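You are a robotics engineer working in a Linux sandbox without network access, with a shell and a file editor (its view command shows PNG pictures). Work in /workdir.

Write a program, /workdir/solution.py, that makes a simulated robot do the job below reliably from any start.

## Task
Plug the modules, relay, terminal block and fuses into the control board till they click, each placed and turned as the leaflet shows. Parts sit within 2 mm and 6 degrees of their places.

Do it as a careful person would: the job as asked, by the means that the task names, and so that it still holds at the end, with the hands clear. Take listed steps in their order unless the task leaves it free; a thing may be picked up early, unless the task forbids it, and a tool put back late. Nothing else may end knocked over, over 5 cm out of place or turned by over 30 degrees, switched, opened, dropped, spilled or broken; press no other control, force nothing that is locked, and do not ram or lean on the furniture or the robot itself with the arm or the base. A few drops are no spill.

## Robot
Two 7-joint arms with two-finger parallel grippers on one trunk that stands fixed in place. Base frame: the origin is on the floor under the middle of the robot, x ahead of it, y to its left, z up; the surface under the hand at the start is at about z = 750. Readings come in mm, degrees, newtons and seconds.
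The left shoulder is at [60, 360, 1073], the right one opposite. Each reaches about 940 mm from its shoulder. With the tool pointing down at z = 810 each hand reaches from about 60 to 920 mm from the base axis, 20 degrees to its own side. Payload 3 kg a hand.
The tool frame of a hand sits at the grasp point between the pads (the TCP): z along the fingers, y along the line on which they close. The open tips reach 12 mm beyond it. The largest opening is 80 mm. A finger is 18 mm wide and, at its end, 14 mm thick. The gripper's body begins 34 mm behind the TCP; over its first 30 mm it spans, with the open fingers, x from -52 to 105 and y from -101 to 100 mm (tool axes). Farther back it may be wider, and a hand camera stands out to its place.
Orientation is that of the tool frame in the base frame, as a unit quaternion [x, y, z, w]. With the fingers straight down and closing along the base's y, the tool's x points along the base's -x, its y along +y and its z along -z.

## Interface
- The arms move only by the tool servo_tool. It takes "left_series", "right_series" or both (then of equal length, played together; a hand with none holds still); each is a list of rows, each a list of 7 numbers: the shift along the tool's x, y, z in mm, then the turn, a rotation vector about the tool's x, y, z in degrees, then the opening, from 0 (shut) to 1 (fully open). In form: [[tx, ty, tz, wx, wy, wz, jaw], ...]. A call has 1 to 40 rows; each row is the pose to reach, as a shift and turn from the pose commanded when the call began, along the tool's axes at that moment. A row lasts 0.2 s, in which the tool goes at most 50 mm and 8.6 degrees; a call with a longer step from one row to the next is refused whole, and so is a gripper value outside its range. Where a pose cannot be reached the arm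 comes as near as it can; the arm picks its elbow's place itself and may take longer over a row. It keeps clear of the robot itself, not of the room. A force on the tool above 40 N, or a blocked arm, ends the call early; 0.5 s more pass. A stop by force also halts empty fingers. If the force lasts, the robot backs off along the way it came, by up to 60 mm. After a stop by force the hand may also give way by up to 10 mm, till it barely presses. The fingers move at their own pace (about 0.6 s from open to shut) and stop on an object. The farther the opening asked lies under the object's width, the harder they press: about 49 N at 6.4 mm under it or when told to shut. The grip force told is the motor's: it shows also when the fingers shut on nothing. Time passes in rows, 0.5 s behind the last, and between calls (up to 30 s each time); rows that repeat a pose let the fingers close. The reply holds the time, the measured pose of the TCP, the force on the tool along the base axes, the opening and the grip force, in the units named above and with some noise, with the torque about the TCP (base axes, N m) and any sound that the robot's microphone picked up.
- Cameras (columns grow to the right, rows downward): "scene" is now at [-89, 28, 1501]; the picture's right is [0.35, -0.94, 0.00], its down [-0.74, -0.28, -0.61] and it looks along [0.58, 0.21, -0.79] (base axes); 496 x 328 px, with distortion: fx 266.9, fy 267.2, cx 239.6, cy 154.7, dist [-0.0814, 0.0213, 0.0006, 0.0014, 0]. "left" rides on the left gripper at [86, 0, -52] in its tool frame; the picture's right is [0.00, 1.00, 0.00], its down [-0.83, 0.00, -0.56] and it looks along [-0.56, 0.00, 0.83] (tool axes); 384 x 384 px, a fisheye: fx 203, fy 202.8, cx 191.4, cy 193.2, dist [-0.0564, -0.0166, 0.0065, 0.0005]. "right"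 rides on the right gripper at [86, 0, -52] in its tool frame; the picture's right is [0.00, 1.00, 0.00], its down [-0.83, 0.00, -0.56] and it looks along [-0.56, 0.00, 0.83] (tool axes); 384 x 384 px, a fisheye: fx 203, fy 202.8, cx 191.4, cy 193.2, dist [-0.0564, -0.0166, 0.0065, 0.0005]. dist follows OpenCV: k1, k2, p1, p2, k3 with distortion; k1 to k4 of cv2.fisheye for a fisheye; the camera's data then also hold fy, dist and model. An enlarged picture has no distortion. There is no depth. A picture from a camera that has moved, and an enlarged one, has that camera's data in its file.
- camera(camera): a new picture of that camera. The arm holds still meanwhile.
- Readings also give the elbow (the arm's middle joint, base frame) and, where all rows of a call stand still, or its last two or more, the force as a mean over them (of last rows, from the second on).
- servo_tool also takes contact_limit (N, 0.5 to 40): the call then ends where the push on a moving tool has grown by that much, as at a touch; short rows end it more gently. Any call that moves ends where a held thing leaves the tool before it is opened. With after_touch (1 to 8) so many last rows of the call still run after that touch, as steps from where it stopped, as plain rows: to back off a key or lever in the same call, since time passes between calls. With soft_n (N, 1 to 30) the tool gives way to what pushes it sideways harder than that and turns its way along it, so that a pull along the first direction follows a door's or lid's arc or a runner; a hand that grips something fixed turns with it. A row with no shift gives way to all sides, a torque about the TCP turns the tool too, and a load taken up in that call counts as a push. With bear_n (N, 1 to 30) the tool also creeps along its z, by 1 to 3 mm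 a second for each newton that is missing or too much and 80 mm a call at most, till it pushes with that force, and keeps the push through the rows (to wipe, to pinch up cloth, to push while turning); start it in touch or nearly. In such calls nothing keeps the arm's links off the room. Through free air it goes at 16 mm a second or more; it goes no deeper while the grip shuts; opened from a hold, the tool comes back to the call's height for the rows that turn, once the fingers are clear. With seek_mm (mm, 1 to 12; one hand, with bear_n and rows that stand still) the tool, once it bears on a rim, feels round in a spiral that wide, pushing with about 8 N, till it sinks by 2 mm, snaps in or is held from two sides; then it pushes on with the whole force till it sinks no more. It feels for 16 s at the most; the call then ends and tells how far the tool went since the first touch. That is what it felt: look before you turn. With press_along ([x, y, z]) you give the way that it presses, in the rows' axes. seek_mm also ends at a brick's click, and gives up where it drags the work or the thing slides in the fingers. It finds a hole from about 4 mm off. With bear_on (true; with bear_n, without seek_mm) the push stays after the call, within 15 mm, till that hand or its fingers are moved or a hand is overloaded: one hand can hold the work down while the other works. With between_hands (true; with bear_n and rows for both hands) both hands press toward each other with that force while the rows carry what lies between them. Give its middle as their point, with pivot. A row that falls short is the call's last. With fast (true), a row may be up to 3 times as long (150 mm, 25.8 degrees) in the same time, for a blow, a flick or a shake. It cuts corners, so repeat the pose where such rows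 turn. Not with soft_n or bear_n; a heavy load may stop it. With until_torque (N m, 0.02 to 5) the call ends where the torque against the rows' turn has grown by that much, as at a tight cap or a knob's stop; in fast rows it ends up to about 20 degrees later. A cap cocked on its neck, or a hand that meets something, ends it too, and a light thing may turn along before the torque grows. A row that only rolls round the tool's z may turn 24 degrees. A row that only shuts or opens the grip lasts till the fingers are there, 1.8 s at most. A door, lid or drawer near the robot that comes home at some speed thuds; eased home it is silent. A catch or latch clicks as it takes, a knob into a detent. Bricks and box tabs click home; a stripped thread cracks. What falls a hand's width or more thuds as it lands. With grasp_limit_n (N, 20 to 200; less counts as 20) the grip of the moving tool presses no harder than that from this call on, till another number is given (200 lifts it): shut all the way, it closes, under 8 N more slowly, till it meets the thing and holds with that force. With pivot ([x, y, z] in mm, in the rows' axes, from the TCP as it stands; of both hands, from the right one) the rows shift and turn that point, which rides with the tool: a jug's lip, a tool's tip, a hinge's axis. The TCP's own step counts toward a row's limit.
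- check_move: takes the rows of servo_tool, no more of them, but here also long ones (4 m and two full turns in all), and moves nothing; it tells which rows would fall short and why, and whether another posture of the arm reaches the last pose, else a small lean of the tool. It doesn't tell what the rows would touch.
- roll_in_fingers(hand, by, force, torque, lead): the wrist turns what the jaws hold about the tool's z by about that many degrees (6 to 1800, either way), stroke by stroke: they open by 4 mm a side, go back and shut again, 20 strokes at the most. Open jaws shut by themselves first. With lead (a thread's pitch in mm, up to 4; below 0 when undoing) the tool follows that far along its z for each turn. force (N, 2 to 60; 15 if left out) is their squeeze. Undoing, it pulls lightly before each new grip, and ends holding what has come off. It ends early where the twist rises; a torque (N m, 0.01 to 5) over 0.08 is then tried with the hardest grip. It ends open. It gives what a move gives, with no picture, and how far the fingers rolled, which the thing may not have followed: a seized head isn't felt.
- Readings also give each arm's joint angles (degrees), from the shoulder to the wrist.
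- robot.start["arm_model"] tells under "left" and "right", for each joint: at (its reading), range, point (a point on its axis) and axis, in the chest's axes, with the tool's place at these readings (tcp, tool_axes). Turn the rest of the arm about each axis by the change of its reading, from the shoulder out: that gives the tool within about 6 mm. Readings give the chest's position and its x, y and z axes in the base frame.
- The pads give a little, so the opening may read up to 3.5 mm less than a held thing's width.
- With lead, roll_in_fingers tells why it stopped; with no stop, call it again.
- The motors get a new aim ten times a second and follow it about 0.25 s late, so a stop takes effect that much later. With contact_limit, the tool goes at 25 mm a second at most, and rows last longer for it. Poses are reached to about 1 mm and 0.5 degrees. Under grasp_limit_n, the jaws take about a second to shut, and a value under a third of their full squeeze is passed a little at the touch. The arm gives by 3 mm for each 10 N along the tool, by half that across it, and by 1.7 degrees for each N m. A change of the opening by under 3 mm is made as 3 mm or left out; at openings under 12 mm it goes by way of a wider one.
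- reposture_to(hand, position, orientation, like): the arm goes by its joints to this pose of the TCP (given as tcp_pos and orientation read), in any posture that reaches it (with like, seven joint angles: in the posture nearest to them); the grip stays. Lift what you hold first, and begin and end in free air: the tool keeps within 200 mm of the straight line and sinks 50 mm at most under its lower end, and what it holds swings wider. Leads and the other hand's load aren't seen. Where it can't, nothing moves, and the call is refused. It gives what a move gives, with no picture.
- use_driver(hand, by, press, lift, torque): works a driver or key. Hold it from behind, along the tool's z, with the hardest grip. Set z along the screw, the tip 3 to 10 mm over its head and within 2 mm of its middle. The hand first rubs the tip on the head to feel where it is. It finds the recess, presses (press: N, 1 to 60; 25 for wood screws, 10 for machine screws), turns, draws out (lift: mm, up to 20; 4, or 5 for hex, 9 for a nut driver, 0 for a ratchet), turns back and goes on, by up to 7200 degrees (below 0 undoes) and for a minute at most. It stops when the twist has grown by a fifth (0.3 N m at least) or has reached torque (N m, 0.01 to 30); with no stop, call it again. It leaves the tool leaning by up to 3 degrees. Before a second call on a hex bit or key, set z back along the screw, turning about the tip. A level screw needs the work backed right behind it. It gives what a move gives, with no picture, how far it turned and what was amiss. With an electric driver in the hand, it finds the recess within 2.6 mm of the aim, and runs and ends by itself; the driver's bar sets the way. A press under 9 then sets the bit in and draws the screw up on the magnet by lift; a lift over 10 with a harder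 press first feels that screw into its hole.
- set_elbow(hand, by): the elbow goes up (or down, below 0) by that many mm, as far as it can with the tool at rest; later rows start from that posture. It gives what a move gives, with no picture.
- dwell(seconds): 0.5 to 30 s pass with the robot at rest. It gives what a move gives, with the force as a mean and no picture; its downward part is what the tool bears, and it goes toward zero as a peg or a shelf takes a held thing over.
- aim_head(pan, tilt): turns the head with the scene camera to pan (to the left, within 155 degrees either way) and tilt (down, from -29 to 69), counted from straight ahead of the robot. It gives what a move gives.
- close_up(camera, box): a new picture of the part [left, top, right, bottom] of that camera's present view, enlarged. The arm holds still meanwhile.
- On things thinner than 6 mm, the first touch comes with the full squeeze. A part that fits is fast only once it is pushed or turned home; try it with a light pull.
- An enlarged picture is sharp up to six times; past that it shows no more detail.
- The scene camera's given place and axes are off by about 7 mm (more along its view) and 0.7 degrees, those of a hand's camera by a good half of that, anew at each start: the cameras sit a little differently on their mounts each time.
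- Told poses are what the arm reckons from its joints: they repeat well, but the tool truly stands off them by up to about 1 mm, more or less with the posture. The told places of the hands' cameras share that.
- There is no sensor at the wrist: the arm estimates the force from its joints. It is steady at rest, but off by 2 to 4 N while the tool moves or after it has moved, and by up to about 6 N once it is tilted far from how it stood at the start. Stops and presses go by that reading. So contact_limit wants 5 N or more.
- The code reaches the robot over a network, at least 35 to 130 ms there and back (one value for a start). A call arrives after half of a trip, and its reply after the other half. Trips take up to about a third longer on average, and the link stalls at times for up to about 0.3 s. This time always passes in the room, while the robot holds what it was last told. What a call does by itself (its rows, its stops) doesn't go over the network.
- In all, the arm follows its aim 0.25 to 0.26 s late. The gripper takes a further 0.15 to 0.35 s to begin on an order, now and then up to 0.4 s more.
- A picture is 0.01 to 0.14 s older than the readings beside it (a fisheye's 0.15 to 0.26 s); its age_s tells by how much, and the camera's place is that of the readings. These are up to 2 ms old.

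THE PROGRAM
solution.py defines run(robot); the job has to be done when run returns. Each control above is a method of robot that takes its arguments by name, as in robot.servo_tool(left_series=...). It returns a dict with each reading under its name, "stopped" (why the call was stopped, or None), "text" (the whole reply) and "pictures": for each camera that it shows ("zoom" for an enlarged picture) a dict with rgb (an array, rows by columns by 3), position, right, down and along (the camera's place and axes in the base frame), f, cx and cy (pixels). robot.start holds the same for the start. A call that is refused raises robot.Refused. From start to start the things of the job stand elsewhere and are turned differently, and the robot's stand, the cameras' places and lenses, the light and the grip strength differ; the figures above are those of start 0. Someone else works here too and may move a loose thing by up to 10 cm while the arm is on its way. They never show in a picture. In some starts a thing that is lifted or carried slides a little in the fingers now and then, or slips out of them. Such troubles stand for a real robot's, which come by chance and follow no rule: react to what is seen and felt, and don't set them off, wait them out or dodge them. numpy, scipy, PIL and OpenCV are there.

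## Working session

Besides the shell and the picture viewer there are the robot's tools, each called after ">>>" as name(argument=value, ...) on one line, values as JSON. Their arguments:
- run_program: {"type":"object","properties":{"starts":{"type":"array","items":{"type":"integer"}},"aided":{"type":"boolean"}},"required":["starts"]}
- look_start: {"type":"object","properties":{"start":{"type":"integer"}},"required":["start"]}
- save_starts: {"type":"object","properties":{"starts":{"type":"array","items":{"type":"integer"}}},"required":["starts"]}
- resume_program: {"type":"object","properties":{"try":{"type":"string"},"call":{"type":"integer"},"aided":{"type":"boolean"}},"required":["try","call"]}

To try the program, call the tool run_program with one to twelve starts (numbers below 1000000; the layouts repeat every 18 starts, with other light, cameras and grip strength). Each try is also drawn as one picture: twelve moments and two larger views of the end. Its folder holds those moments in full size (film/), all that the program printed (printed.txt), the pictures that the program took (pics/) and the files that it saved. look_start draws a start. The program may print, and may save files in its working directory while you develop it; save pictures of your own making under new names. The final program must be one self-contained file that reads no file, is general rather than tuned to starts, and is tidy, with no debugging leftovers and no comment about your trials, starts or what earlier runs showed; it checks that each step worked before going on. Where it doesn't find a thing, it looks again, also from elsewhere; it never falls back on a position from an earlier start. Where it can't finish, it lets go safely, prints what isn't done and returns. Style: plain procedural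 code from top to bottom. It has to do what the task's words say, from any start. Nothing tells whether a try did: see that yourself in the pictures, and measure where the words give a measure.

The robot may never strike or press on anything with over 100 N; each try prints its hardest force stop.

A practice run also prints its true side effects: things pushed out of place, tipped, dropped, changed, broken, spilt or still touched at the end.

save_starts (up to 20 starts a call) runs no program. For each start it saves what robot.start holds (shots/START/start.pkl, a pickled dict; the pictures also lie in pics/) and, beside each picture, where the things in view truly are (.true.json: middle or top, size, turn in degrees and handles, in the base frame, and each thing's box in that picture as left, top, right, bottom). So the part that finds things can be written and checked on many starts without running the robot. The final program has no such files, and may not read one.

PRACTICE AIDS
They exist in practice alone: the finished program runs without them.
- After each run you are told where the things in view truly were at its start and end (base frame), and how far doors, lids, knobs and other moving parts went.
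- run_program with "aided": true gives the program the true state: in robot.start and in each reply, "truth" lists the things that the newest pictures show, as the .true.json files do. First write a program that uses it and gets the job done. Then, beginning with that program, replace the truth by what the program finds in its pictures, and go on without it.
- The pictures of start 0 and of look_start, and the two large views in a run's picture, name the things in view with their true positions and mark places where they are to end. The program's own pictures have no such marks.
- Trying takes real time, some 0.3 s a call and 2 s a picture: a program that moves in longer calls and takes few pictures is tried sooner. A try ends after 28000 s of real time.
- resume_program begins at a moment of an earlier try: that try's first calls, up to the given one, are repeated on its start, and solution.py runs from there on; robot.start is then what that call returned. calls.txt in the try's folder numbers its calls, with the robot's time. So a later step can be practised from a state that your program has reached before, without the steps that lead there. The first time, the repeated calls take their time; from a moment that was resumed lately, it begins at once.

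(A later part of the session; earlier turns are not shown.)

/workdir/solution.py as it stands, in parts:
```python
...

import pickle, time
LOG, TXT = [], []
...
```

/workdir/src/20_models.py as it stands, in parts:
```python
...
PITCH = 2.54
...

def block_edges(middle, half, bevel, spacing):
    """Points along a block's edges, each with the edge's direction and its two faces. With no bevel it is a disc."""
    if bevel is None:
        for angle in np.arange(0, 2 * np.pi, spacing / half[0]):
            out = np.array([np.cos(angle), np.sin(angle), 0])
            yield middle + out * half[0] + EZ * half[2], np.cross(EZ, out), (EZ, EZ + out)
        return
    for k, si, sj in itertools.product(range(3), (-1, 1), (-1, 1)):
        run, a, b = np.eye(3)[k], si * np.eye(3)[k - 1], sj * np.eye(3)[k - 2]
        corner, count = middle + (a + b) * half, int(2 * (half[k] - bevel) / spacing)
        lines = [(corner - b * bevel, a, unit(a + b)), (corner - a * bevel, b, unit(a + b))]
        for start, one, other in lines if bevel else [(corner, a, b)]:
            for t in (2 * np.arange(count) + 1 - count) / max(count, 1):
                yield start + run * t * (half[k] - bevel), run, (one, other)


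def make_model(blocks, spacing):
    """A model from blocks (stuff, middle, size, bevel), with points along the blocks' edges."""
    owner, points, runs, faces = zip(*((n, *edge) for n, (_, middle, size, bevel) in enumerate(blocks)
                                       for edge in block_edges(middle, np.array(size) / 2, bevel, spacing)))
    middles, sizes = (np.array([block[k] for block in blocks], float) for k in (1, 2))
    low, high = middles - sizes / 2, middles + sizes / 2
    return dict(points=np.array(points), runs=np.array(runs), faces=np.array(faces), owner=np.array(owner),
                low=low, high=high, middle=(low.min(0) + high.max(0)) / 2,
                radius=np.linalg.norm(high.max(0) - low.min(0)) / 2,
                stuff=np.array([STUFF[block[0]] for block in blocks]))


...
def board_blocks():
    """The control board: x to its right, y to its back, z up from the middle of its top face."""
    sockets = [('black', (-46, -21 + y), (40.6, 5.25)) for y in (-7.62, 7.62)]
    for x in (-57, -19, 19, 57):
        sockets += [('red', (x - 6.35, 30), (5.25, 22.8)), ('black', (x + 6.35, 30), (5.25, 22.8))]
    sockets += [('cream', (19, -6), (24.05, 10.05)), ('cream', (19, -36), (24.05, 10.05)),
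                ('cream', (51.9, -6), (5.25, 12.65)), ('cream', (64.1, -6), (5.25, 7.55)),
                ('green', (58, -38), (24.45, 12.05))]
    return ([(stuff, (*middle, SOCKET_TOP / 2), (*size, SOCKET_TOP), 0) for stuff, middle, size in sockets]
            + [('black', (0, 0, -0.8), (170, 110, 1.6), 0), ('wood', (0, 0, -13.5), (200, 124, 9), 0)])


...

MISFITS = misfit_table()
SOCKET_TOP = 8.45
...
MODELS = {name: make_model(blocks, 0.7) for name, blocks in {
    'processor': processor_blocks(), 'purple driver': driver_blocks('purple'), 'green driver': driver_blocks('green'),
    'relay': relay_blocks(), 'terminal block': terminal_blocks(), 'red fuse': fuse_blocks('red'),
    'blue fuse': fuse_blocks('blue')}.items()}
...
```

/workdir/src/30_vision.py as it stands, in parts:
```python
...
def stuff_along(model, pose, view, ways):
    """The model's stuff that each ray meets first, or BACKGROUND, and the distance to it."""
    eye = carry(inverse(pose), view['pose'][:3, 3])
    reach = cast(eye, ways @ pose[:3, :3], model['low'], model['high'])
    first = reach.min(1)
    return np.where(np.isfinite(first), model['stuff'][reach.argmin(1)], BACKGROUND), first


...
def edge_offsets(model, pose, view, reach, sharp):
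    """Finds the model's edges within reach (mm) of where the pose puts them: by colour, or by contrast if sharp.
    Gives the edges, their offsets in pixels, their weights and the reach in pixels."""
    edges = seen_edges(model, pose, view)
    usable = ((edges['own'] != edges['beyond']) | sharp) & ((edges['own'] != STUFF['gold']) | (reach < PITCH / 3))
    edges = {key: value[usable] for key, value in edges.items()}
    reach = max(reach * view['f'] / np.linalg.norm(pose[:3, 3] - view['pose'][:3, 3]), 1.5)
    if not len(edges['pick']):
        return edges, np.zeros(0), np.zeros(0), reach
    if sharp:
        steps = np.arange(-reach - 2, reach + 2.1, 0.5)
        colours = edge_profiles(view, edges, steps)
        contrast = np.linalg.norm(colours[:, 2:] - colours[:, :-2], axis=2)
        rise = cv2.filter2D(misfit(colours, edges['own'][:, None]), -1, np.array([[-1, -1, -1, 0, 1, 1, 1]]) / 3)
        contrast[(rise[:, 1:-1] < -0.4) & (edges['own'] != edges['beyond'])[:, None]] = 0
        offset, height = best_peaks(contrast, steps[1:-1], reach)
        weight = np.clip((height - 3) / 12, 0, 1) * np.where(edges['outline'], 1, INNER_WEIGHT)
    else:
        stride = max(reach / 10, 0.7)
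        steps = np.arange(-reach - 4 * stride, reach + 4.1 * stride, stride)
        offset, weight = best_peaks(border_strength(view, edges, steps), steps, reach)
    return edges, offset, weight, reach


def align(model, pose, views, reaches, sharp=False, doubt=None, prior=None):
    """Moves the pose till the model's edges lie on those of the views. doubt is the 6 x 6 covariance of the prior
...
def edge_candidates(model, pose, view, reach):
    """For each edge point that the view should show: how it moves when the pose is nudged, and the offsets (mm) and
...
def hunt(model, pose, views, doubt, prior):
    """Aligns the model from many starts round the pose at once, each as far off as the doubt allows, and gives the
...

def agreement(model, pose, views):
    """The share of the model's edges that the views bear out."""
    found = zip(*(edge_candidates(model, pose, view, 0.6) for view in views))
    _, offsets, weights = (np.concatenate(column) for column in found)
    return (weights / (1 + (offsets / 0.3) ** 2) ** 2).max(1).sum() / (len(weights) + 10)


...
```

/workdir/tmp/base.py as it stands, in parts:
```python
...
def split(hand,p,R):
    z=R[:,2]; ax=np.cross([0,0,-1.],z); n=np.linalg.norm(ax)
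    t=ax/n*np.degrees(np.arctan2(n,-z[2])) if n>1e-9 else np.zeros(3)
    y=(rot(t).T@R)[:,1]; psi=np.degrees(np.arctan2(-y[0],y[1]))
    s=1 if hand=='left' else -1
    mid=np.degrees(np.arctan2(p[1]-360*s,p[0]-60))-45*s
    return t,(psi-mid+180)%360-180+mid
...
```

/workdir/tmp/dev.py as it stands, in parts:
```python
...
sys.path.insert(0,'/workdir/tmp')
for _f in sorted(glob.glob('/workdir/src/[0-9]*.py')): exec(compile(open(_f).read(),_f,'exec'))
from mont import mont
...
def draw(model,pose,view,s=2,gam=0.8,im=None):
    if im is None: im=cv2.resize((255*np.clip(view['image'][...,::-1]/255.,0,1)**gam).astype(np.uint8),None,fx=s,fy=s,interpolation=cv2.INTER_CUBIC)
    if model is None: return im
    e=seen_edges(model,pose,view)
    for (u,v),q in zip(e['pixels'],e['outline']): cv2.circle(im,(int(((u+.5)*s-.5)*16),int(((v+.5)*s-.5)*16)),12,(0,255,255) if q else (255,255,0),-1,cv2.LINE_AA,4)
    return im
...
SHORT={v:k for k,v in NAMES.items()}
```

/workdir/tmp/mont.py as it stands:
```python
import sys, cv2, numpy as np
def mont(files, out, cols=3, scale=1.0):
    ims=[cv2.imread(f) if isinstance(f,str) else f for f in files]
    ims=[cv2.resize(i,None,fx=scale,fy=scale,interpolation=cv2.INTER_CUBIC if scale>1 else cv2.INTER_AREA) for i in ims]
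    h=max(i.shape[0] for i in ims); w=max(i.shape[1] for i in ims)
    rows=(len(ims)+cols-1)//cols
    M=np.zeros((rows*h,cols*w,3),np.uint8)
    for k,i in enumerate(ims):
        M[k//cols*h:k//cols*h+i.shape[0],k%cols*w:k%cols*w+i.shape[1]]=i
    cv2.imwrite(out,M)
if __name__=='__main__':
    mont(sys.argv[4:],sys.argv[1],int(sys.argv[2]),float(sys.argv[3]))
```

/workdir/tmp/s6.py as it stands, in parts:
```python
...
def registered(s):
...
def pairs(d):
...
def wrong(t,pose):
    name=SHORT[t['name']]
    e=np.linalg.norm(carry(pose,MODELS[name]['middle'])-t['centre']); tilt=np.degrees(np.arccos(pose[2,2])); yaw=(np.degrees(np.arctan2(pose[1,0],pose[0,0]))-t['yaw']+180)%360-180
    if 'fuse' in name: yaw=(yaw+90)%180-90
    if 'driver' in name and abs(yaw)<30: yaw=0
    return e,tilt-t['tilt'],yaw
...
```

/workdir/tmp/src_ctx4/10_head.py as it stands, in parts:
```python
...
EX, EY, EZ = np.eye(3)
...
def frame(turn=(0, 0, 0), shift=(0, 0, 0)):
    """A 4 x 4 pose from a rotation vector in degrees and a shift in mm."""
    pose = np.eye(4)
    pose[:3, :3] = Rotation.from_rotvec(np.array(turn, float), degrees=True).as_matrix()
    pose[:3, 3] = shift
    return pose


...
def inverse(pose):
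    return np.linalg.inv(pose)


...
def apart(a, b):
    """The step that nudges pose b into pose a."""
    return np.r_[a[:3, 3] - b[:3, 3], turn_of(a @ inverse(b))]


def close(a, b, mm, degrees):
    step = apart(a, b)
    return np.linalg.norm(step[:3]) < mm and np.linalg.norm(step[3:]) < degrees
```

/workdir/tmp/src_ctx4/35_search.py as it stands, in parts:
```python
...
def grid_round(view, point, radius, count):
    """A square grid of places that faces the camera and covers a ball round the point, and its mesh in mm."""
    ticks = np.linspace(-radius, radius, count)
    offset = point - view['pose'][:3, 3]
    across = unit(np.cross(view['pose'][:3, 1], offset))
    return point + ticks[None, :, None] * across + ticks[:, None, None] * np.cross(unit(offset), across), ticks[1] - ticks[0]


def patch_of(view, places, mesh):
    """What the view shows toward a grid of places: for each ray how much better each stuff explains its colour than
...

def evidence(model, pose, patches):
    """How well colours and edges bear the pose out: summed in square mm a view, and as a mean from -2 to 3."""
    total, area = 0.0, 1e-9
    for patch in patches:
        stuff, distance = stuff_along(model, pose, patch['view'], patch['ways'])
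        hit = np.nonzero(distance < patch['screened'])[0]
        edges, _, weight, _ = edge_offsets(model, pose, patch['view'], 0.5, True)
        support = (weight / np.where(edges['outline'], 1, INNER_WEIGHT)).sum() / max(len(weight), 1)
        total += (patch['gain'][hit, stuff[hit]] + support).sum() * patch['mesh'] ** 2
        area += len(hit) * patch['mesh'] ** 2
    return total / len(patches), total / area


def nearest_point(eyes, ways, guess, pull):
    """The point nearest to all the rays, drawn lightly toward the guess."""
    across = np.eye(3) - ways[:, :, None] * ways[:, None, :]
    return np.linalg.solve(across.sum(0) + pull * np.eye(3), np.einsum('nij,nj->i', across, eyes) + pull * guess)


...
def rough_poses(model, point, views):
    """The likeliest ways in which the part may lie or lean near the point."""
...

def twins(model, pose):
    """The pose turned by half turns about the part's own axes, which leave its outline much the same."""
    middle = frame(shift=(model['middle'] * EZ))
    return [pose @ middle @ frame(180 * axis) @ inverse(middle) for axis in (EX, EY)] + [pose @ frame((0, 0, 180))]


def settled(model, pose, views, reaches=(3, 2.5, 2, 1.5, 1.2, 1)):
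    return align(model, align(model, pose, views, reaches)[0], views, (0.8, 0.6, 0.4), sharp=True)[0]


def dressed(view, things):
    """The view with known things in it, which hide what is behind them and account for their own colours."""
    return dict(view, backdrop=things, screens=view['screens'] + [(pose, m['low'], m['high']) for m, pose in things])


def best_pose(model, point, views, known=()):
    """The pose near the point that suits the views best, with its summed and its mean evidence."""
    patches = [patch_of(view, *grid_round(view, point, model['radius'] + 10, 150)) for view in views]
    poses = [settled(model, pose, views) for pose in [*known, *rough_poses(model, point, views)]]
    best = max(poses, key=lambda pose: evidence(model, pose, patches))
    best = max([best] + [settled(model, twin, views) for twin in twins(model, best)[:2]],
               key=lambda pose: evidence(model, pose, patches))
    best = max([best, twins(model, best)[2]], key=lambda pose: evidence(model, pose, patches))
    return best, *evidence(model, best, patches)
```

View /workdir/tmp/a.png

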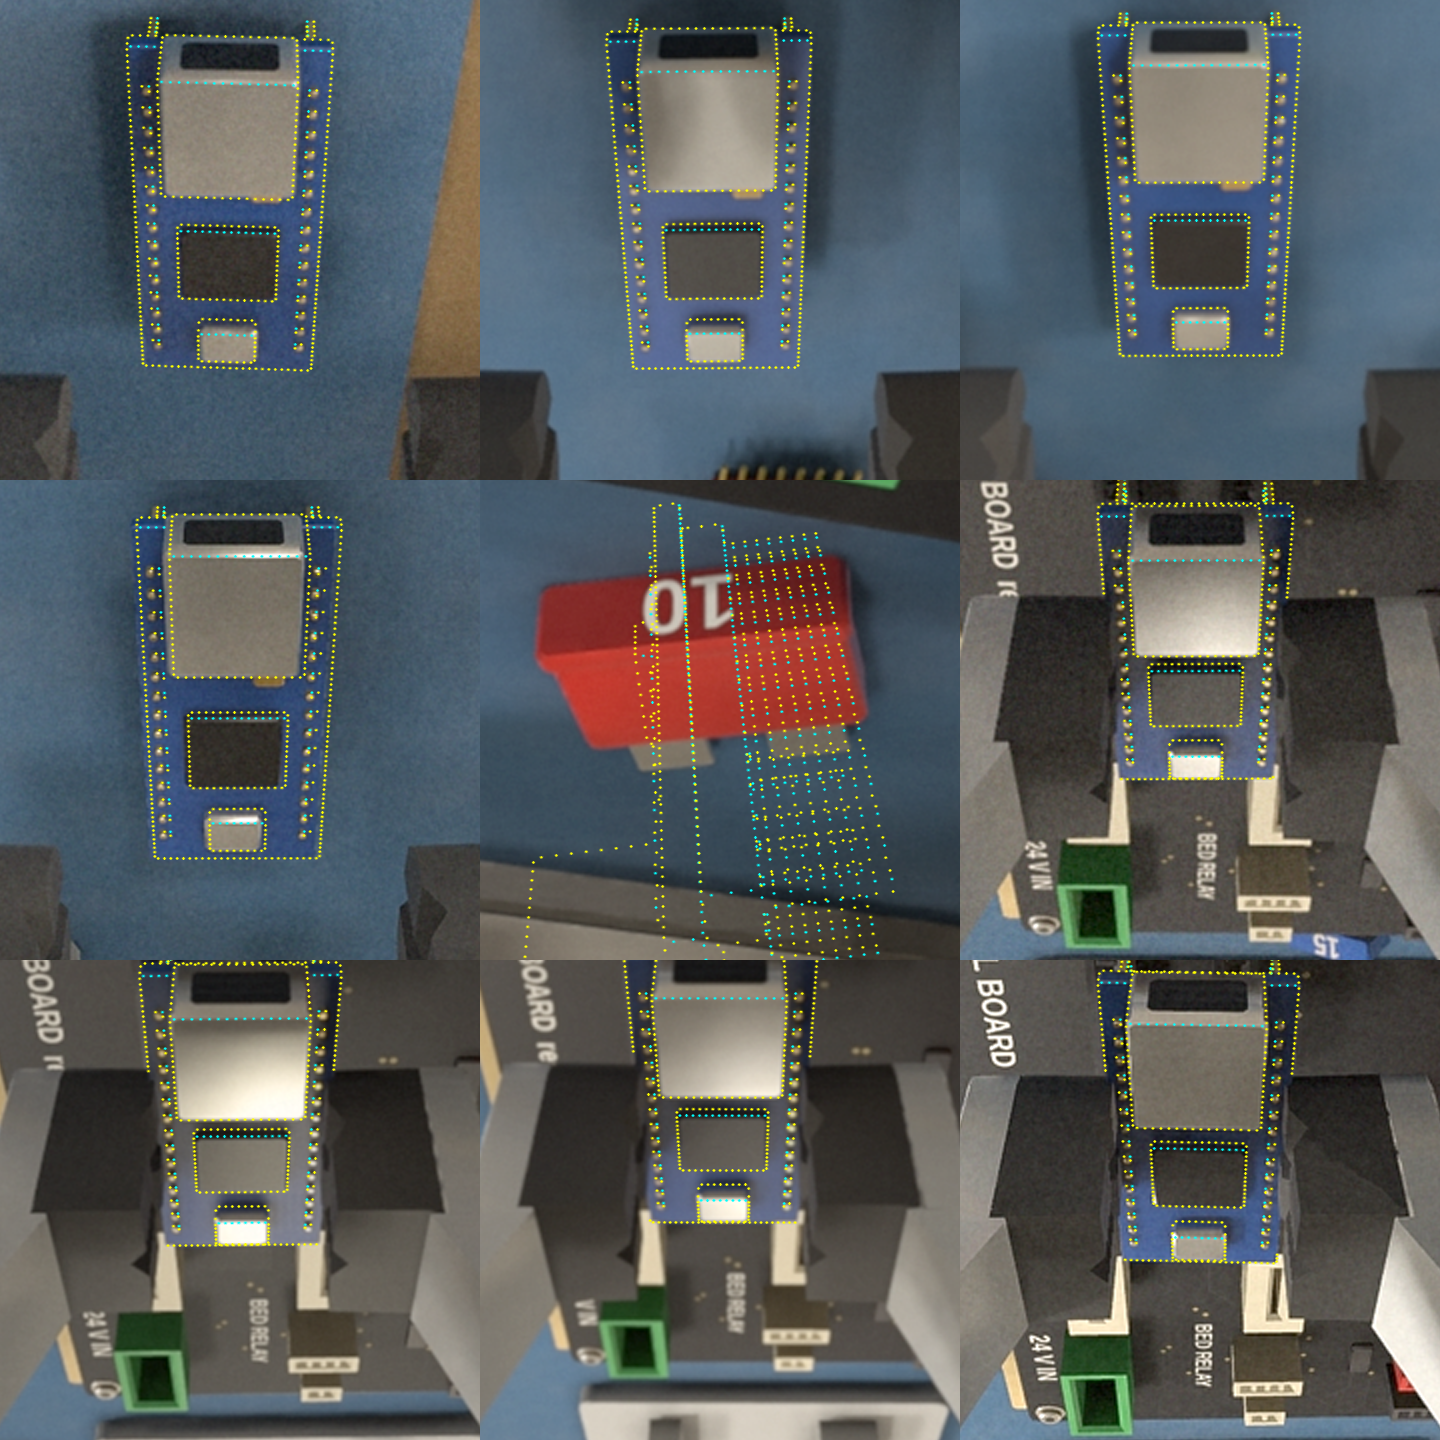

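```bash
cd /workdir && python3 - <<'E'
s=open('src/20_models.py').read()
a=s.index("def block_edges"); b=s.index("def make_model")
s=s[:a]+'''def block_edges(middle, half, shape, spacing):
    """Points along a block's edges, each with the edge's direction and the normals of its two faces."""
    if shape == 'disc':
        for angle in np.arange(0, 2 * np.pi, spacing / half[0]):
            out = np.array([np.cos(angle), np.sin(angle), 0])
            yield middle + out * half[0] + EZ * half[2], np.cross(EZ, out), (EZ, EZ + out)
        return
    for k, si, sj in itertools.product(range(3), (-1, 1), (-1, 1)):
        run, a, b = np.eye(3)[k], si * np.eye(3)[k - 1], sj * np.eye(3)[k - 2]
        count = int(2 * half[k] / spacing)
        for t in (2 * np.arange(count) + 1 - count) / max(count, 1):
            yield middle + (a + b + run * t) * half, run, (a, b)


'''+s[b:]
s=s.replace('''    """A model from blocks (stuff, middle, size, bevel), with points along the blocks' edges."""
    owner, points, runs, faces = zip(*((n, *edge) for n, (_, middle, size, bevel) in enumerate(blocks)
                                       for edge in block_edges(middle, np.array(size) / 2, bevel, spacing)))''',
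'''    """A model from blocks (stuff, middle, size and maybe 'disc'), with points along the blocks' edges."""
    owner, points, runs, faces = zip(*((n, *edge) for n, block in enumerate(blocks)
                                       for edge in block_edges(block[1], np.array(block[2]) / 2, block[-1], spacing)))''')
a=s.index("    return ([(stuff, (*middle, SOCKET_TOP / 2)"); b=s.index("MISFITS =")
s=s[:a]+'''    return ([(stuff, (*middle, SOCKET_TOP / 2), (*size, SOCKET_TOP)) for stuff, middle, size in sockets]
            + [('black', (0, 0, -0.8), (170, 110, 1.6)), ('wood', (0, 0, -13.5), (200, 124, 9))])


def holder_blocks():
    """The loose parts holder, from the middle of its underside."""
    cups = [((-26, 26), (21.2, 14), (14, 7)), ((26, 26), (28.1, 14), (21, 7)), ((-26, -26), (22.6, 7.5), (15.5, 1.5)),
            ((26, -26), (22.6, 7.5), (15.5, 1.5))]
    return ([('steel', (0, 0, 2.4), (96, 104, 4.8))] + [('steel', (*at, 9), (*size, 8.5)) for at, size, _ in cups]
            + [('black', (*at, 13.25), (*hole, 0.1)) for at, _, hole in cups])


def pin_row(x, count, top, along_x=False):
    places = [(x, y) for y in (np.arange(count) - (count - 1) / 2) * PITCH]
    return [('gold', (*place[::-1 if along_x else 1], (top - 6) / 2), (0.64, 0.64, top + 6)) for place in places]


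# A part's frame has the board's axes when it is plugged in, and its origin where it then meets its socket.
def processor_blocks():
    return ([('navy', (0, 0, 3.35), (44.8, 18.3, 1.6)), ('steel', (-17, 0, 7.3), (13.6, 11.9, 6.3)),
             ('black', (-23.8, 0, 7.3), (0.2, 9, 3.8)), ('black', (5.1, 0, 4.6), (10, 10, 0.9)),
             ('steel', (16.5, 0, 5.15), (4.5, 5.9, 2))]
            + [('black', (0, y, 1.27), (38.1, 2.54, 2.54)) for y in (-7.62, 7.62)]
            + pin_row(-7.62, 15, 4.95, True) + pin_row(7.62, 15, 4.95, True))


def driver_blocks(stuff):
    return ([(stuff, (0, 0, 3.35), (15.2, 20.3, 1.6)), (stuff, (0, 2.45, 5.6), (11.2, 13.85, 2.9)),
             ('red', (-6.35, 0, 1.27), (2.54, 20.25, 2.54)), ('black', (6.35, 0, 1.27), (2.54, 20.25, 2.54)),
             ('steel', (0, -7.7, 5.15), (4.6, 4.6, 2), 'disc')]
            + [(stuff, (2.55 * k, 2.45, 11.6), (1, 13.85, 9.05)) for k in range(-2, 3)]
            + pin_row(-6.35, 8, 4.95) + pin_row(6.35, 8, 4.95))


def relay_blocks():
    return ([('orange', (0, 0, 7.6), (19, 15.2, 15.1)), ('black', (-7.2, 0, 15.2), (3.1, 13.2, 0.1))]
            + pin_row(-6.1, 4, 0) + pin_row(6.1, 2, 0))


def terminal_blocks():
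    ways = np.arange(-3, 4, 2) * PITCH
    return ([('green', (0, 0, 6.2), (20.7, 12.5, 12)), ('green', (0, 0, -3.55), (19.9, 6.75, 7.5))]
            + [('steel', (x, -2.45, 12.2), (3.85, 3.85, 0.2), 'disc') for x in ways]
            + [('black', (x, -6.25, 5.25), (3.4, 0.2, 4.5)) for x in ways])


def fuse_blocks(stuff):
    return ([(stuff, (0, 0, 5.35), (18.5, 4.2, 10.7)), (stuff, (0, 0, 11.6), (19.2, 5.2, 1.8))]
            + [('steel', (x, 0, -3.25), (5.25, 0.65, 6.5)) for x in (-4.65, 4.65)])


'''+s[b:]
open('src/20_models.py','w').write(s)
E
cat tmp/off.py tmp/q4.py; ls tmp/*.py | tr '\n' ' '
```

```text
exec(open('/workdir/tmp/s6.py').read().split("def support")[0])
import time
if not os.path.exists('/workdir/tmp/poses.pkl'):
    R=pickle.load(open('/workdir/tmp/cands.pkl','rb')); out=[]
    for res in R:
        L=[]
        for t,C in res:
            good=[c for c in C if (lambda e:e[0]<7 and abs(e[1])<12 and abs(e[2])<15)(wrong(t,c[0]))] or C
            pose=max(good,key=lambda c:c[1])[0]; M=MODELS[SHORT[t['name']]]
            L.append((SHORT[t['name']],nudged(pose,np.r_[np.array(t['centre'])-carry(pose,M['middle']),0,0,0]),len(good)<len(C)))
        out.append(L)
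    pickle.dump(out,open('/workdir/tmp/poses.pkl','wb'))
POSES=pickle.load(open('/workdir/tmp/poses.pkl','rb'))
class Fake:
    class Refused(Exception): pass
    def reposture_to(s,hand,position,orientation,like):
        n=dict(live['now']); n[hand+'_tcp_pos']=position; n[hand+'_orientation']=orientation; n[hand+'_joint angles']=like; n['stopped']=None; s.n+=1; return n
def world(s):
    r=Fake(); r.n=0; r.start=pickle.load(open(f'/workdir/shots/{s}/start.pkl','rb')); set_up(r)
    d=registered(s); V=tagged(d,'whole'); measure_site(V[1],d['board']); site['plugged']=[]; site['loose']=[]; find_holder(V[1])
    site['loose']=[dict(name=n,model=MODELS[n],pose=p) for n,p,_ in POSES[s]]
    for h in ('right','left'):
        assert park(h); hands[h]['parked']=joints(h)
    return r
def tell(part,plan):
    if plan is None: return 'NONE'
    T=part['pose']@plan['at']; lh=lean_and_heading(plan['hand'],T)
    a=np.degrees(np.arccos(min(1,np.abs(plan["at"][:3,1]).max())))
    return plan['hand'][0]+plan['use'][0]+('' if plan['use']!='move' and np.linalg.norm(lh[:2])<15 else '[l%d a%d%s]'%(np.linalg.norm(lh[:2]),a,'XYZ'[np.abs(plan['at'][:3,1]).argmax()]))
exec(open('/workdir/tmp/off.py').read())
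def job(s):
    world(s); t=time.time(); out=['way:'+','.join(p['name'][:2] for p in site['loose'] if in_the_way(p))]
    for k,(name,_,_) in enumerate(STEPS):
        part=max((p for p in site['loose'] if p['name']==name),key=lambda p:-p['pose'][1,3]); o=name[:2]+':'
        for _ in range(2):
            plan=plan_pick(part); o+=tell(part,plan)[:2]
            if plan is None:
                t1=time.time(); g=plan_drag(part); o+='drag'+(str((g['hand'],g['shift'].round(),lean_and_heading(g['hand'],g['pose']).round(),round(time.time()-t1))) if g else 'NO'); break
            o+='%d'%round(-(inverse(plan['pose'])@plan['start'])[0,3]/10)
            if plan['use']=='plug': break
            live['now']=dict(live['now'],**{plan['hand']+'_finger_gap':plan['width']})
            held=inverse(plan['at']); site['loose']=[p for p in site['loose'] if p is not part]
            if plan['use']=='give':
                h=plan_offering(part,held)
                if h is None: o+='NOH'
                else:
                    G=links_at('right',h); p=carry(inverse(site['mat']),G[2][:3,3]); q=dict(part,pose=G[2]@held)
                    g=plan_taking(q,top_grips(q,standing()),G)
                    o+='(%s%.0f,%d)'%('' if abs(p-(100,-110,80)).max()<3 else str(p.round()),lean_and_heading('left',seat_of(k)@g['at'])[3],round(-(inverse(g['pose'])@g['start'])[0,3]/10))
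                break
            r=plan_setting_down(plan['hand'],part,held)
            if r is None: o+='NOPUT'; break
            part['pose']=r[1]@held; site['loose'].append(part); o+='>'
        out.append(o); live['now']=dict(live['now'],left_finger_gap=30,right_finger_gap=30)
        site['loose']=[p for p in site['loose'] if p is not part]; site['plugged'].append(dict(part,pose=seat_of(k)))
    return ' '.join([str(s)]+out+['%.0fs'%(time.time()-t)])
with Pool(2) as p: print('\n'.join(p.map(job,list(map(int,sys.argv[1:])) or range(18),1)))
tmp/a1.py tmp/a2.py tmp/base.py tmp/c1.py tmp/cols.py tmp/dev.py tmp/f1.py tmp/f2.py tmp/f3.py tmp/f4.py tmp/f5.py tmp/f6.py tmp/f7.py tmp/f8.py tmp/fing.py tmp/fit1.py tmp/fit2.py tmp/fitboard.py tmp/fitparts.py tmp/geo.py tmp/mont.py tmp/off.py tmp/ortho.py tmp/partdefs.py tmp/push.py tmp/q1.py tmp/q2.py tmp/q3.py tmp/q4.py tmp/q5.py tmp/q6.py tmp/q7.py tmp/q8.py tmp/q9.py tmp/r1.py tmp/r2.py tmp/r3.py tmp/room.py tmp/s.py tmp/s1.py tmp/s2.py tmp/s3.py tmp/s4.py tmp/s5.py tmp/s6.py tmp/s7.py tmp/s8.py tmp/sol_017.py tmp/steps.py tmp/t_common.py tmp/t_data.py tmp/t_hand.py tmp/t_log.py tmp/t_proc.py tmp/t_rep.py tmp/t_say.py tmp/t_surv.py tmp/t_survey.py tmp/v1.py tmp/x1.py tmp/x2.py 
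```

```bash
cd /workdir && sed -n 1,200p tmp/s6.py | cut -c1-220; echo ------; cat tmp/s8.py | cut -c1-220; echo -----; cat tmp/s4.py | head -40 | cut -c1-220
```

```text
exec(open('/workdir/tmp/dev.py').read())
from multiprocessing import Pool
B,HP=pickle.load(open('/workdir/tmp/boards.pkl','rb'))
def registered(s):
    d=data(s); ref=frame((0,0,-90),np.r_[np.round((B[s][:2,3]-[497,330])/50)*50+[497,330],769])
    for n in '01':
        b=align(BOARD,B[s],tagged(d,'board'+n),(2,1.5,1,.7,.5),True)[0]; c=ref@inverse(b)
        for k,v in enumerate(d['views']):
            if (v['tag'] or ' ').split()[0][-1]==n:
                d['views'][k]=dict(placed(v,c@v['pose']),screens=[(c@p,a,b_) for p,a,b_ in v['screens']],backdrop=[(BOARD,ref)])
    d['board']=ref
    return d
def pairs(d):
    out=[]
    for t in d['truth']:
        if t['name'] not in SHORT or any(np.linalg.norm(np.array(t['centre'])-o['centre'])<5 for o,_ in out): continue
        c=np.array(t['centre']); V=[]
        for n in '01':
            W=[v for v in tagged(d,'part%s %s'%(n,t['name'])) if inside(v,project(v,c),25) and screen_distance(v,unit(c-v["pose"][:3,3])[None])[0]>1e3]
            if W: V.append(min(W,key=lambda v:np.linalg.norm(project(v,c)-192)))
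        if V: out.append((t,V))
    return out
def wrong(t,pose):
    name=SHORT[t['name']]
    e=np.linalg.norm(carry(pose,MODELS[name]['middle'])-t['centre']); tilt=np.degrees(np.arccos(pose[2,2])); yaw=(np.degrees(np.arctan2(pose[1,0],pose[0,0]))-t['yaw']+180)%360-180
    if 'fuse' in name: yaw=(yaw+90)%180-90
    if 'driver' in name and abs(yaw)<30: yaw=0
    return e,tilt-t['tilt'],yaw
def support(M,pose,views):
    w=[]
    for v in views:
        e,off,wt,r=edge_offsets(M,pose,v,.5,True); w.append(wt/np.where(e['outline'],1,.3))
    return np.concatenate(w).mean() if sum(map(len,w)) else 0
def job(s):
    global UNEVEN
    d=registered(s); res=[]
    for t,V in pairs(d):
        M=MODELS[SHORT[t['name']]]; point=np.array(t['centre'],float)+[2,-2,0]
        patches=[patch_of(v,*grid_round(v,point,M['radius']+10,120)) for v in V]
        P=[settled(M,p,V) for p in rough_poses(M,point,V)]; UNEVEN=2
        best=max(P,key=lambda p:evidence(M,p,patches)); P+=[settled(M,q,V) for q in twins(M,best)[:2]]
        P+=[twins(M,p)[2] for p in P]; C=[]
        for p in P:
            UNEVEN=0; a,m=evidence(M,p,patches); UNEVEN=1; b,_=evidence(M,p,patches)
            C.append((p,a,a-b,a/(m+1e-12),support(M,p,V)))
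        res.append((t,C))
    return res
if __name__=='__main__':
    with Pool(2) as p: R=p.map(job,range(18))
    pickle.dump(R,open('/workdir/tmp/cands.pkl','wb'))
------
exec(open('/workdir/tmp/s6.py').read().split("if __name__")[0])
names=list(STUFF)
for s in range(18):
    d=registered(s); V=tagged(d,'whole'); measure_site(V[1],d['board'])
    b1=site['borders']; measure_site(V[0],d['board'])
    S=[spots_in(v) for v in V]; T=[t for t,_ in pairs(d)]; out=[]
    for t in T:
        st=MODELS[SHORT[t['name']]]['stuff'][0]
        out.append(SHORT[t['name']][:2]+'%d/%d'%tuple(10*max([p for p,pl,k in sp if k==st and np.linalg.norm((pl-t['centre'])[:2])<18],default=0) for sp in S))
    F=[(round(p,2),names[k],carry(inverse(site['mat']),pl)[:2].round().tolist()) for sp in S for p,pl,k in sp if min(np.linalg.norm((pl-t['centre'])[:2])-max(t['size'])/2 for t in T)>10]
    print(s,*out,len(F),*['%.2f%s%d,%d'%(p,n,*xy) for p,n,xy in sorted(F,reverse=True)[:3]],'|',*['%.0f/%.0f'%(-(inverse(a)@site['mat'])[1,3],-(inverse(b)@site['mat'])[1,3]) for a,b in zip(site['borders'],b1)])
-----
exec(open('/workdir/tmp/s2.py').read().split("if __name__")[0])
R=pickle.load(open('/workdir/tmp/parts.pkl','rb'))
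C={k:[] for k in STUFF}; C['holder']=[]; C['pcb']=[]; C['base']=[]; C['greensock']=[]; C['redsock']=[]; C['blacksock']=[]
names=list(STUFF); rng=np.random.default_rng(0)
def take(M,pose,v,n=150):
    px,_,_=grid_round(v,carry(pose,M['middle']),M['radius']*1.1,n); w=rays(v,px.reshape(-1,2))
    st,dist=stuff_along(M,pose,v,w); st=np.where((np.minimum(dist,1e4)<screen_distance(v,w))&inside(v,px.reshape(-1,2)),st,99).reshape(n,n); col=sample(v,px)
    return {names[k]:col[cv2.erode((st==k).astype(np.uint8),np.ones((5,5)))>0] for k in set(st.flat)-{99}}
def add(k,c):
    if len(c)>10: C[k].append(c[rng.choice(len(c),min(len(c),150))])
for s in range(18):
    d=data(s)
    for (t,V) in pairs(d):
        r=[r for r in R[s] if r[0]['centre']==t['centre']]
        if not r: continue
        t,pose,ev,a,n=r[0]; M=MODELS[SHORT[t['name']]]
        if a<.55: continue
        for v in V:
            p,ag,_=align(M,pose,[v],(1.5,1,.8,.6),True)
            if ag>.7:
                for k,c in take(M,p,v).items():
                    if k!='mat' or t['centre'][2]<761: add(k,c)
    for v in tagged(d,'board'):
        p=align(BOARD,B[s],[v],(1.5,1,.7),True)[0]
        for k,c in take(BOARD,p,v,300).items():
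            if k!='mat': add(dict(black='pcb',wood='base',green='greensock',red='redsock').get(k,k),c)
    for v in tagged(d,'part1 parts'): add('holder',take(HOLDER,HP[s],v)['steel'])
C={k:np.concatenate(c) for k,c in C.items() if c}
pickle.dump(C,open('/workdir/tmp/cols.pkl','wb'))
ims=[]
for k,c in C.items():
    im=np.zeros((260,520,3),np.uint8)+30; t=c.sum(1)+3; ch=(c+1)/t[:,None]
    for (r,g,b),tt,cc in zip(ch,t,c):
        cv2.circle(im,(int(130+(r-b)*170),int(130-(g-(r+b)/2)*200)),1,np.clip(cc[::-1]*1.3,0,255).tolist(),-1)
        cv2.circle(im,(int(270+np.linalg.norm([r-1/3,g-1/3,b-1/3])*450),int(255-tt/3)),1,np.clip(cc[::-1]*1.3,0,255).tolist(),-1)
    cv2.drawMarker(im,(130,130),(255,255,255),0,6); cv2.putText(im,k,(3,15),0,.6,(255,255,255)); ims.append(im)
    print(k,len(c),np.median(c,0),np.percentile(t,[3,25,50,75,97]).round())
mont(ims,'/workdir/tmp/a.png',4,.9)
```

```bash
cd /workdir && cp -r src tmp/src_ctx5 && python3 - <<'E'
s=open('src/35_search.py').read()
a=s.index("def evidence"); b=s.index("def nearest_point")
s=s[:a]+'''def evidence(model, pose, patches):
    """How well colours and edges bear the pose out: summed in square mm a view, and as a mean from -2 to 4."""
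    total, area = 0.0, 1e-9
    for patch in patches:
        stuff, distance = stuff_along(model, pose, patch['view'], patch['ways'])
        hit = np.nonzero(distance < patch['screened'])[0]
        total += (patch['gain'][hit, stuff[hit]] + 2 * agreement(model, pose, patch['view'])).sum() * patch['mesh'] ** 2
        area += len(hit) * patch['mesh'] ** 2
    return total / len(patches), total / area


'''+s[b:]
a=s.index("def twins"); b=s.index("def dressed")
s=s[:a]+'''def twins(model, pose):
    """The pose turned by half turns about the part's own axes, which leave its outline much the same."""
    middle = frame(shift=model['middle'] * EZ)
    return [pose @ middle @ frame(180 * axis) @ inverse(middle) for axis in (EX, EY, EZ)]


def settled(model, pose, views):
    return tracked(model, align(model, pose, views, (3, 2.5, 2, 1.5, 1.2, 1))[0], views)


'''+s[b:]
a=s.index("def best_pose")
s=s[:a]+'''def best_pose(model, point, views, known=()):
    """The pose near the point that suits the views best, with its summed and its mean evidence."""
    patches = [patch_of(view, *grid_round(view, point, model['radius'] + 10, 150)) for view in views]

    def best_of(poses):
        return max(poses, key=lambda pose: evidence(model, pose, patches))

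    best = best_of([tracked(model, pose, views) for pose in known]
                   + [settled(model, pose, views) for pose in [*known, *rough_poses(model, point, views)]])
    best = best_of([best] + [settled(model, twin, views) for twin in twins(model, best)[:2]])
    best = best_of([best, tracked(model, twins(model, best)[2], views)])
    return best, *evidence(model, best, patches)
'''
open('src/35_search.py','w').write(s)
s=open('src/30_vision.py').read()
a=s.index("def agreement")
s=s[:a]+'''def agreement(model, pose, view):
    """The share of the model's edges that the view bears out."""
    _, offsets, weights = edge_candidates(model, pose, view, 0.6)
    return (weights / (1 + (offsets / 0.3) ** 2) ** 2).max(1).sum() / (len(weights) + 10)


def tracked(model, pose, views, doubt=np.diag([2, 2, 2, 6, 6, 6]) ** 2):
    """The pose within the doubt of the given one that the views' edges bear out best."""
    found = pose
    for _ in range(3):
        last, found = found, hunt(model, found, views, doubt, pose)
        if close(found, last, 0.6, 2):
            break
    return found
'''
s=s.replace("    if not len(edges['pick']):\n        return np.zeros((0, 6)), np.zeros((0, 6)), np.zeros((0, 6))","    if not len(edges['pick']):\n        return np.zeros((3, 0, 6))")
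open('src/30_vision.py','w').write(s)
E
cat > tmp/g1.py <<'E'
exec(open('/workdir/tmp/s6.py').read().split("def support")[0])
import time
def job(s):
    d=registered(s); out=[]; t0=time.time(); E=[]
    for t,V in pairs(d):
        M=MODELS[SHORT[t['name']]]
        pose,tot,mean=best_pose(M,np.array(t['centre'],float)+[2,-2,0],V); e=wrong(t,pose)
        E.append((e[0],abs(e[1]),abs(e[2]),mean))
        if e[0]>3.5 or abs(e[1])>3 or abs(e[2])>4 or mean<1.5: out.append('%s(%dv t%d) %.1f %.0f %.0f m%.1f'%(SHORT[t['name']],len(V),t['tilt'],*e,mean))
    return '%d med %s %.0fs '%(s,np.median(E,0),time.time()-t0)+' | '.join(out)
with Pool(2) as p: print('\n'.join(p.map(job,list(map(int,sys.argv[1:])) or range(18),1)))
E
python3 tmp/g1.py
```

```text
0 med [0.75 0.58 0.13 1.79] 33s purple driver(2v t100) 1.5 -4 0 m1.3 | green driver(2v t100) 0.5 -1 0 m1.4
1 med [1.49 0.79 0.02 1.61] 31s purple driver(1v t100) 9.6 -1 0 m1.0 | purple driver(2v t100) 3.1 -4 0 m0.4 | green driver(2v t100) 1.7 -1 0 m1.3 | processor(2v t0) 1.5 3 -0 m1.6
2 med [1.71 1.33 0.33 1.91] 34s purple driver(2v t100) 3.5 -0 52 m1.5 | purple driver(2v t100) 0.7 4 0 m1.9 | green driver(2v t100) 2.3 -1 0 m1.4 | processor(2v t0) 1.2 1 0 m1.3 | relay(2v t90) 1.7 -3 -0 m2.0 | terminal block(2v t90) 4.2 1 1 m2.3
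3 med [1.19 0.58 0.16 1.67] 34s purple driver(2v t100) 0.9 -0 0 m1.4 | purple driver(2v t100) 3.0 2 0 m1.4 | processor(2v t0) 1.7 1 -0 m0.8
4 med [1.64 1.48 0.11 1.79] 34s purple driver(2v t100) 1.6 -4 0 m1.7 | purple driver(2v t100) 2.6 -1 0 m0.7 | green driver(2v t100) 1.6 -0 0 m0.8 | blue fuse(2v t87) 0.8 3 -0 m2.5
5 med [2.8  1.62 0.1  1.88] 34s purple driver(2v t100) 3.7 -3 0 m1.2 | purple driver(2v t100) 1.4 -5 0 m1.2 | green driver(2v t100) 0.7 -2 0 m1.1 | processor(2v t0) 3.1 5 -1 m1.2 | relay(2v t90) 5.0 -2 1 m2.2 | terminal block(2v t90) 3.6 -2 1 m3.0
6 med [1.04 0.46 0.16 1.98] 30s purple driver(2v t100) 1.3 -0 0 m1.3 | green driver(2v t100) 6.9 -9 -86 m1.0 | terminal block(2v t90) 1.3 3 -1 m2.4
7 med [1.29 0.56 0.03 1.77] 32s green driver(2v t100) 1.4 0 0 m1.4 | processor(2v t0) 3.8 1 -0 m1.7
8 med [1.2  0.42 0.14 1.82] 32s purple driver(2v t100) 0.7 2 0 m1.4 | green driver(2v t100) 1.0 -0 0 m1.5 | processor(2v t0) 1.2 1 0 m1.1 | relay(2v t90) 3.5 83 1 m2.2
9 med [0.59 0.67 0.15 1.95] 31s purple driver(2v t100) 1.3 -1 0 m1.3
10 med [1.36 1.   0.   1.7 ] 33s purple driver(2v t100) 0.9 5 0 m1.7 | purple driver(2v t100) 1.1 5 0 m1.8 | purple driver(2v t100) 0.8 -1 0 m1.4 | processor(2v t0) 1.6 2 -0 m1.3 | blue fuse(2v t87) 1.3 1 -0 m1.4
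11 med [2.56 1.68 0.14 1.83] 33s purple driver(2v t100) 2.3 -2 -31 m1.3 | green driver(2v t100) 3.7 -5 0 m0.4 | processor(2v t0) 4.1 2 0 m1.3 | red fuse(2v t87) 2.6 -5 -1 m1.9 | relay(2v t90) 3.8 84 -1 m2.0
12 med [1.03 0.67 0.08 1.91] 32s purple driver(2v t100) 2.4 -1 0 m1.4 | purple driver(2v t100) 0.9 -0 0 m1.3 | purple driver(2v t100) 1.3 -1 0 m1.4 | green driver(2v t100) 1.0 -2 0 m1.1
13 med [0.82 0.98 0.42 1.91] 31s purple driver(2v t100) 1.8 1 44 m1.7 | purple driver(2v t100) 0.8 1 0 m0.9 | green driver(2v t100) 2.0 -2 -63 m1.4
14 med [2.1  1.45 0.72 1.63] 32s purple driver(2v t100) 2.5 -14 -161 m1.2 | purple driver(2v t100) 1.5 -1 38 m1.3 | processor(2v t0) 2.6 10 1 m1.1 | red fuse(2v t87) 4.6 -2 -0 m1.7
15 med [1.24 0.5  0.06 1.62] 32s purple driver(2v t100) 0.5 -0 0 m1.3 | purple driver(2v t100) 0.4 -2 0 m1.5 | purple driver(2v t100) 4.0 8 0 m1.4 | relay(2v t90) 1.2 1 -156 m1.9
16 med [1.09 0.75 0.32 1.8 ] 29s green driver(2v t100) 0.7 0 0 m1.4 | relay(2v t90) 0.7 1 0 m1.4
17 med [1.73 1.16 0.24 2.11] 30s purple driver(2v t100) 1.9 1 0 m1.3 | purple driver(2v t100) 2.2 -6 0 m1.5 | processor(2v t0) 1.9 3 0 m1.5
```

```bash
cd /workdir && sed 's#/workdir/src/#/workdir/tmp/src_old/#' tmp/dev.py > tmp/dev_old.py && mkdir -p tmp/src_old && cp tmp/src_ctx5/* tmp/src_old/ && python3 - <<'E'
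import re
# old models from the run's own copy
s=open('/workdir/runs/022_start1/solution.py').read()
s=s[:s.index('import pickle, time')]
import glob,os
for f in glob.glob('/workdir/tmp/src_old/*'): os.remove(f)
open('/workdir/tmp/src_old/10_all.py','w').write(s)
E
sed "s#exec(open('/workdir/tmp/s6.py').read()#exec(open('/workdir/tmp/s6.py').read().replace('dev.py','dev_old.py')#" tmp/g1.py > tmp/g1o.py && python3 tmp/g1o.py 1 4 5 11 6 14
```

```text
1 med [1.34 1.23 0.32 1.86] 11s purple driver(2v t100) 2.4 -6 0 m1.3 | blue fuse(2v t53) 5.1 -17 -21 m1.5
4 med [1.37 0.97 0.14 1.89] 12s purple driver(2v t100) 1.6 -4 0 m1.9 | purple driver(2v t100) 1.3 -1 0 m1.3 | green driver(2v t100) 1.7 -0 0 m1.3
5 med [2.22 1.13 0.07 1.88] 12s purple driver(2v t100) 3.5 -3 0 m1.4 | purple driver(2v t100) 1.5 -2 0 m1.4 | green driver(2v t100) 1.4 -1 0 m1.4 | processor(2v t0) 3.1 5 -1 m1.4 | relay(2v t90) 4.7 -1 1 m2.0 | terminal block(2v t90) 3.8 -0 0 m2.5
11 med [1.73 1.69 0.07 2.07] 12s purple driver(2v t100) 2.0 -4 0 m1.6 | green driver(2v t100) 4.9 -2 0 m0.9 | processor(2v t0) 1.3 5 -0 m1.7 | red fuse(2v t87) 3.6 1 -3 m2.2
6 med [1.01 1.29 0.43 1.98] 12s green driver(2v t100) 2.3 -4 -55 m1.6
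14 med [2.08 0.88 0.41 1.86] 12s purple driver(2v t100) 2.7 -11 139 m1.3 | purple driver(2v t100) 3.6 1 0 m1.7 | processor(2v t0) 1.9 5 0 m1.4 | red fuse(2v t87) 3.7 -6 -3 m2.2 | terminal block(2v t90) 1.2 8 -1 m2.1
```

```bash
cd /workdir && cat > tmp/g2.py <<'E'
exec(open('/workdir/tmp/s6.py').read().split("def support")[0])
ims=[]
for s,name,k in ((11,'green driver',0),(4,'green driver',0),(3,'processor',0),(5,'relay',0)):
    d=registered(s); t,V=[p for p in pairs(d) if SHORT[p[0]['name']]==name][k]; M=MODELS[name]
    pose,tot,mean=best_pose(M,np.array(t['centre'],float)+[2,-2,0],V)
    print([round(agreement(M,pose,v),2) for v in V],[apart(tracked(M,pose,[v]),pose) for v in V])
    ims+=[draw(M,pose,v,2)[200:568,200:568] for v in V]
mont(ims,'tmp/a.png',4)
E
python3 tmp/g2.py
```

```text
[np.float64(0.09), np.float64(0.23)] [array([ 0.1 , -1.25, -2.79, -5.25,  0.47,  3.41]), array([ 0.73,  0.99,  2.38,  4.07, -4.61,  0.38])]
[np.float64(0.02), np.float64(0.42)] [array([ 0.66, -3.2 , -2.67,  1.49, -0.29, -0.28]), array([ 0.02,  0.15,  0.33,  0.01,  0.06, -0.09])]
[np.float64(0.11), np.float64(0.17)] [array([-0.02, -0.33, -0.29, -0.05,  0.07, -0.06]), array([-0.75, -2.63, -5.29, -0.97,  0.3 , -0.15])]
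[np.float64(0.29), np.float64(0.5)] [array([ 0.1 , -0.13, -0.1 , -0.02, -0.08,  0.07]), array([-2.7 ,  1.32,  2.61,  0.39,  0.1 , -1.68])]
```

View /workdir/tmp/a.png

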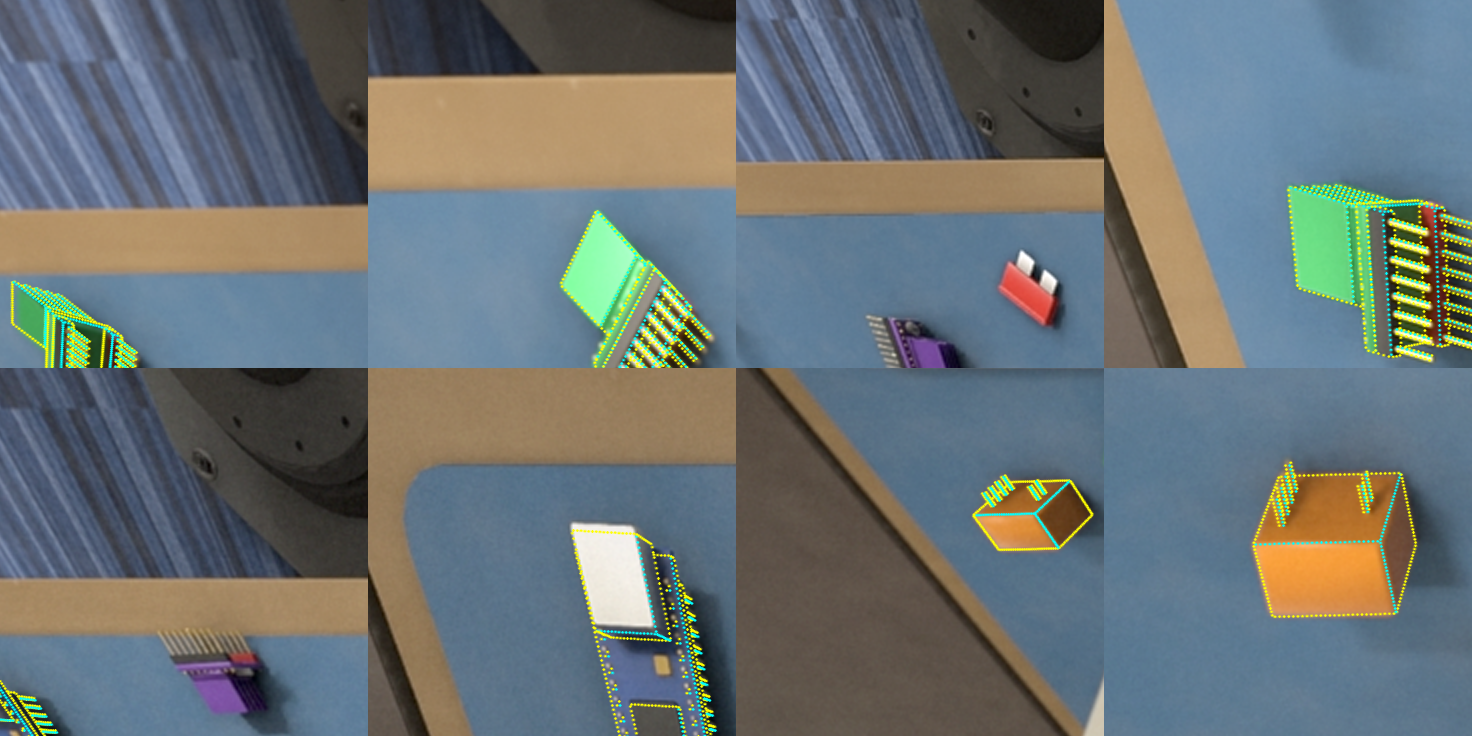

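```bash
cd /workdir && cp tmp/src_ctx5/35_search.py src/35_search.py && python3 tmp/g1.py
```

```text
0 med [0.82 0.51 0.22 1.96] 12s 
1 med [1.39 1.22 0.08 1.91] 12s purple driver(2v t100) 2.6 -9 0 m1.2 | blue fuse(2v t53) 5.2 -18 -20 m1.5
2 med [1.57 1.37 0.09 2.06] 13s purple driver(2v t100) 1.7 3 0 m2.1 | blue fuse(2v t108) 1.4 -4 -2 m2.1
3 med [0.78 0.97 0.73 1.85] 13s purple driver(2v t100) 0.8 -5 0 m1.9 | processor(2v t0) 0.7 5 2 m1.3 | red fuse(2v t87) 1.1 -4 -1 m2.4
4 med [1.64 0.82 0.05 1.89] 13s purple driver(2v t100) 1.7 -3 0 m1.9 | purple driver(2v t100) 1.2 -1 0 m1.2 | green driver(2v t100) 1.7 -0 0 m1.3 | blue fuse(2v t87) 0.8 3 -1 m2.6
5 med [2.49 1.17 0.07 1.9 ] 12s purple driver(2v t100) 3.5 -3 0 m1.4 | purple driver(2v t100) 1.6 -1 0 m1.4 | green driver(2v t100) 1.4 -1 0 m1.4 | processor(2v t0) 3.1 4 -1 m1.5 | relay(2v t90) 4.9 -1 1 m2.2 | terminal block(2v t90) 3.6 -2 1 m2.7
6 med [0.97 0.67 0.09 2.03] 13s green driver(2v t100) 8.7 -3 0 m1.4
7 med [1.4  0.57 0.02 1.93] 13s relay(2v t90) 1.4 -0 -180 m2.5
8 med [1.15 0.82 0.06 2.14] 13s 
9 med [0.52 1.33 0.04 2.11] 12s purple driver(2v t100) 0.5 -1 0 m1.5
10 med [1.33 0.58 0.1  1.99] 12s 
11 med [2.38 1.2  0.25 2.06] 12s purple driver(2v t100) 2.4 -7 36 m1.6 | green driver(2v t100) 4.6 -1 0 m0.8 | red fuse(2v t87) 3.6 1 -0 m2.3 | relay(2v t90) 2.4 -3 179 m2.1
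12 med [0.88 0.41 0.16 1.95] 13s 
13 med [0.72 0.45 0.01 2.15] 13s purple driver(2v t100) 0.6 -0 0 m1.4
14 med [2.28 1.56 0.84 1.85] 13s purple driver(2v t100) 2.7 -11 129 m1.3 | purple driver(2v t100) 3.6 1 0 m1.7 | processor(2v t0) 1.8 4 0 m1.4 | red fuse(2v t87) 4.1 -2 -1 m2.2 | terminal block(2v t90) 2.3 -5 1 m2.1
15 med [1.21 0.47 0.1  1.84] 13s purple driver(2v t100) 2.5 -4 0 m1.6
16 med [0.98 0.55 0.12 1.95] 14s relay(2v t90) 1.0 -4 1 m1.5
17 med [1.46 1.02 0.02 2.08] 14s purple driver(2v t100) 1.4 -4 0 m1.8
```

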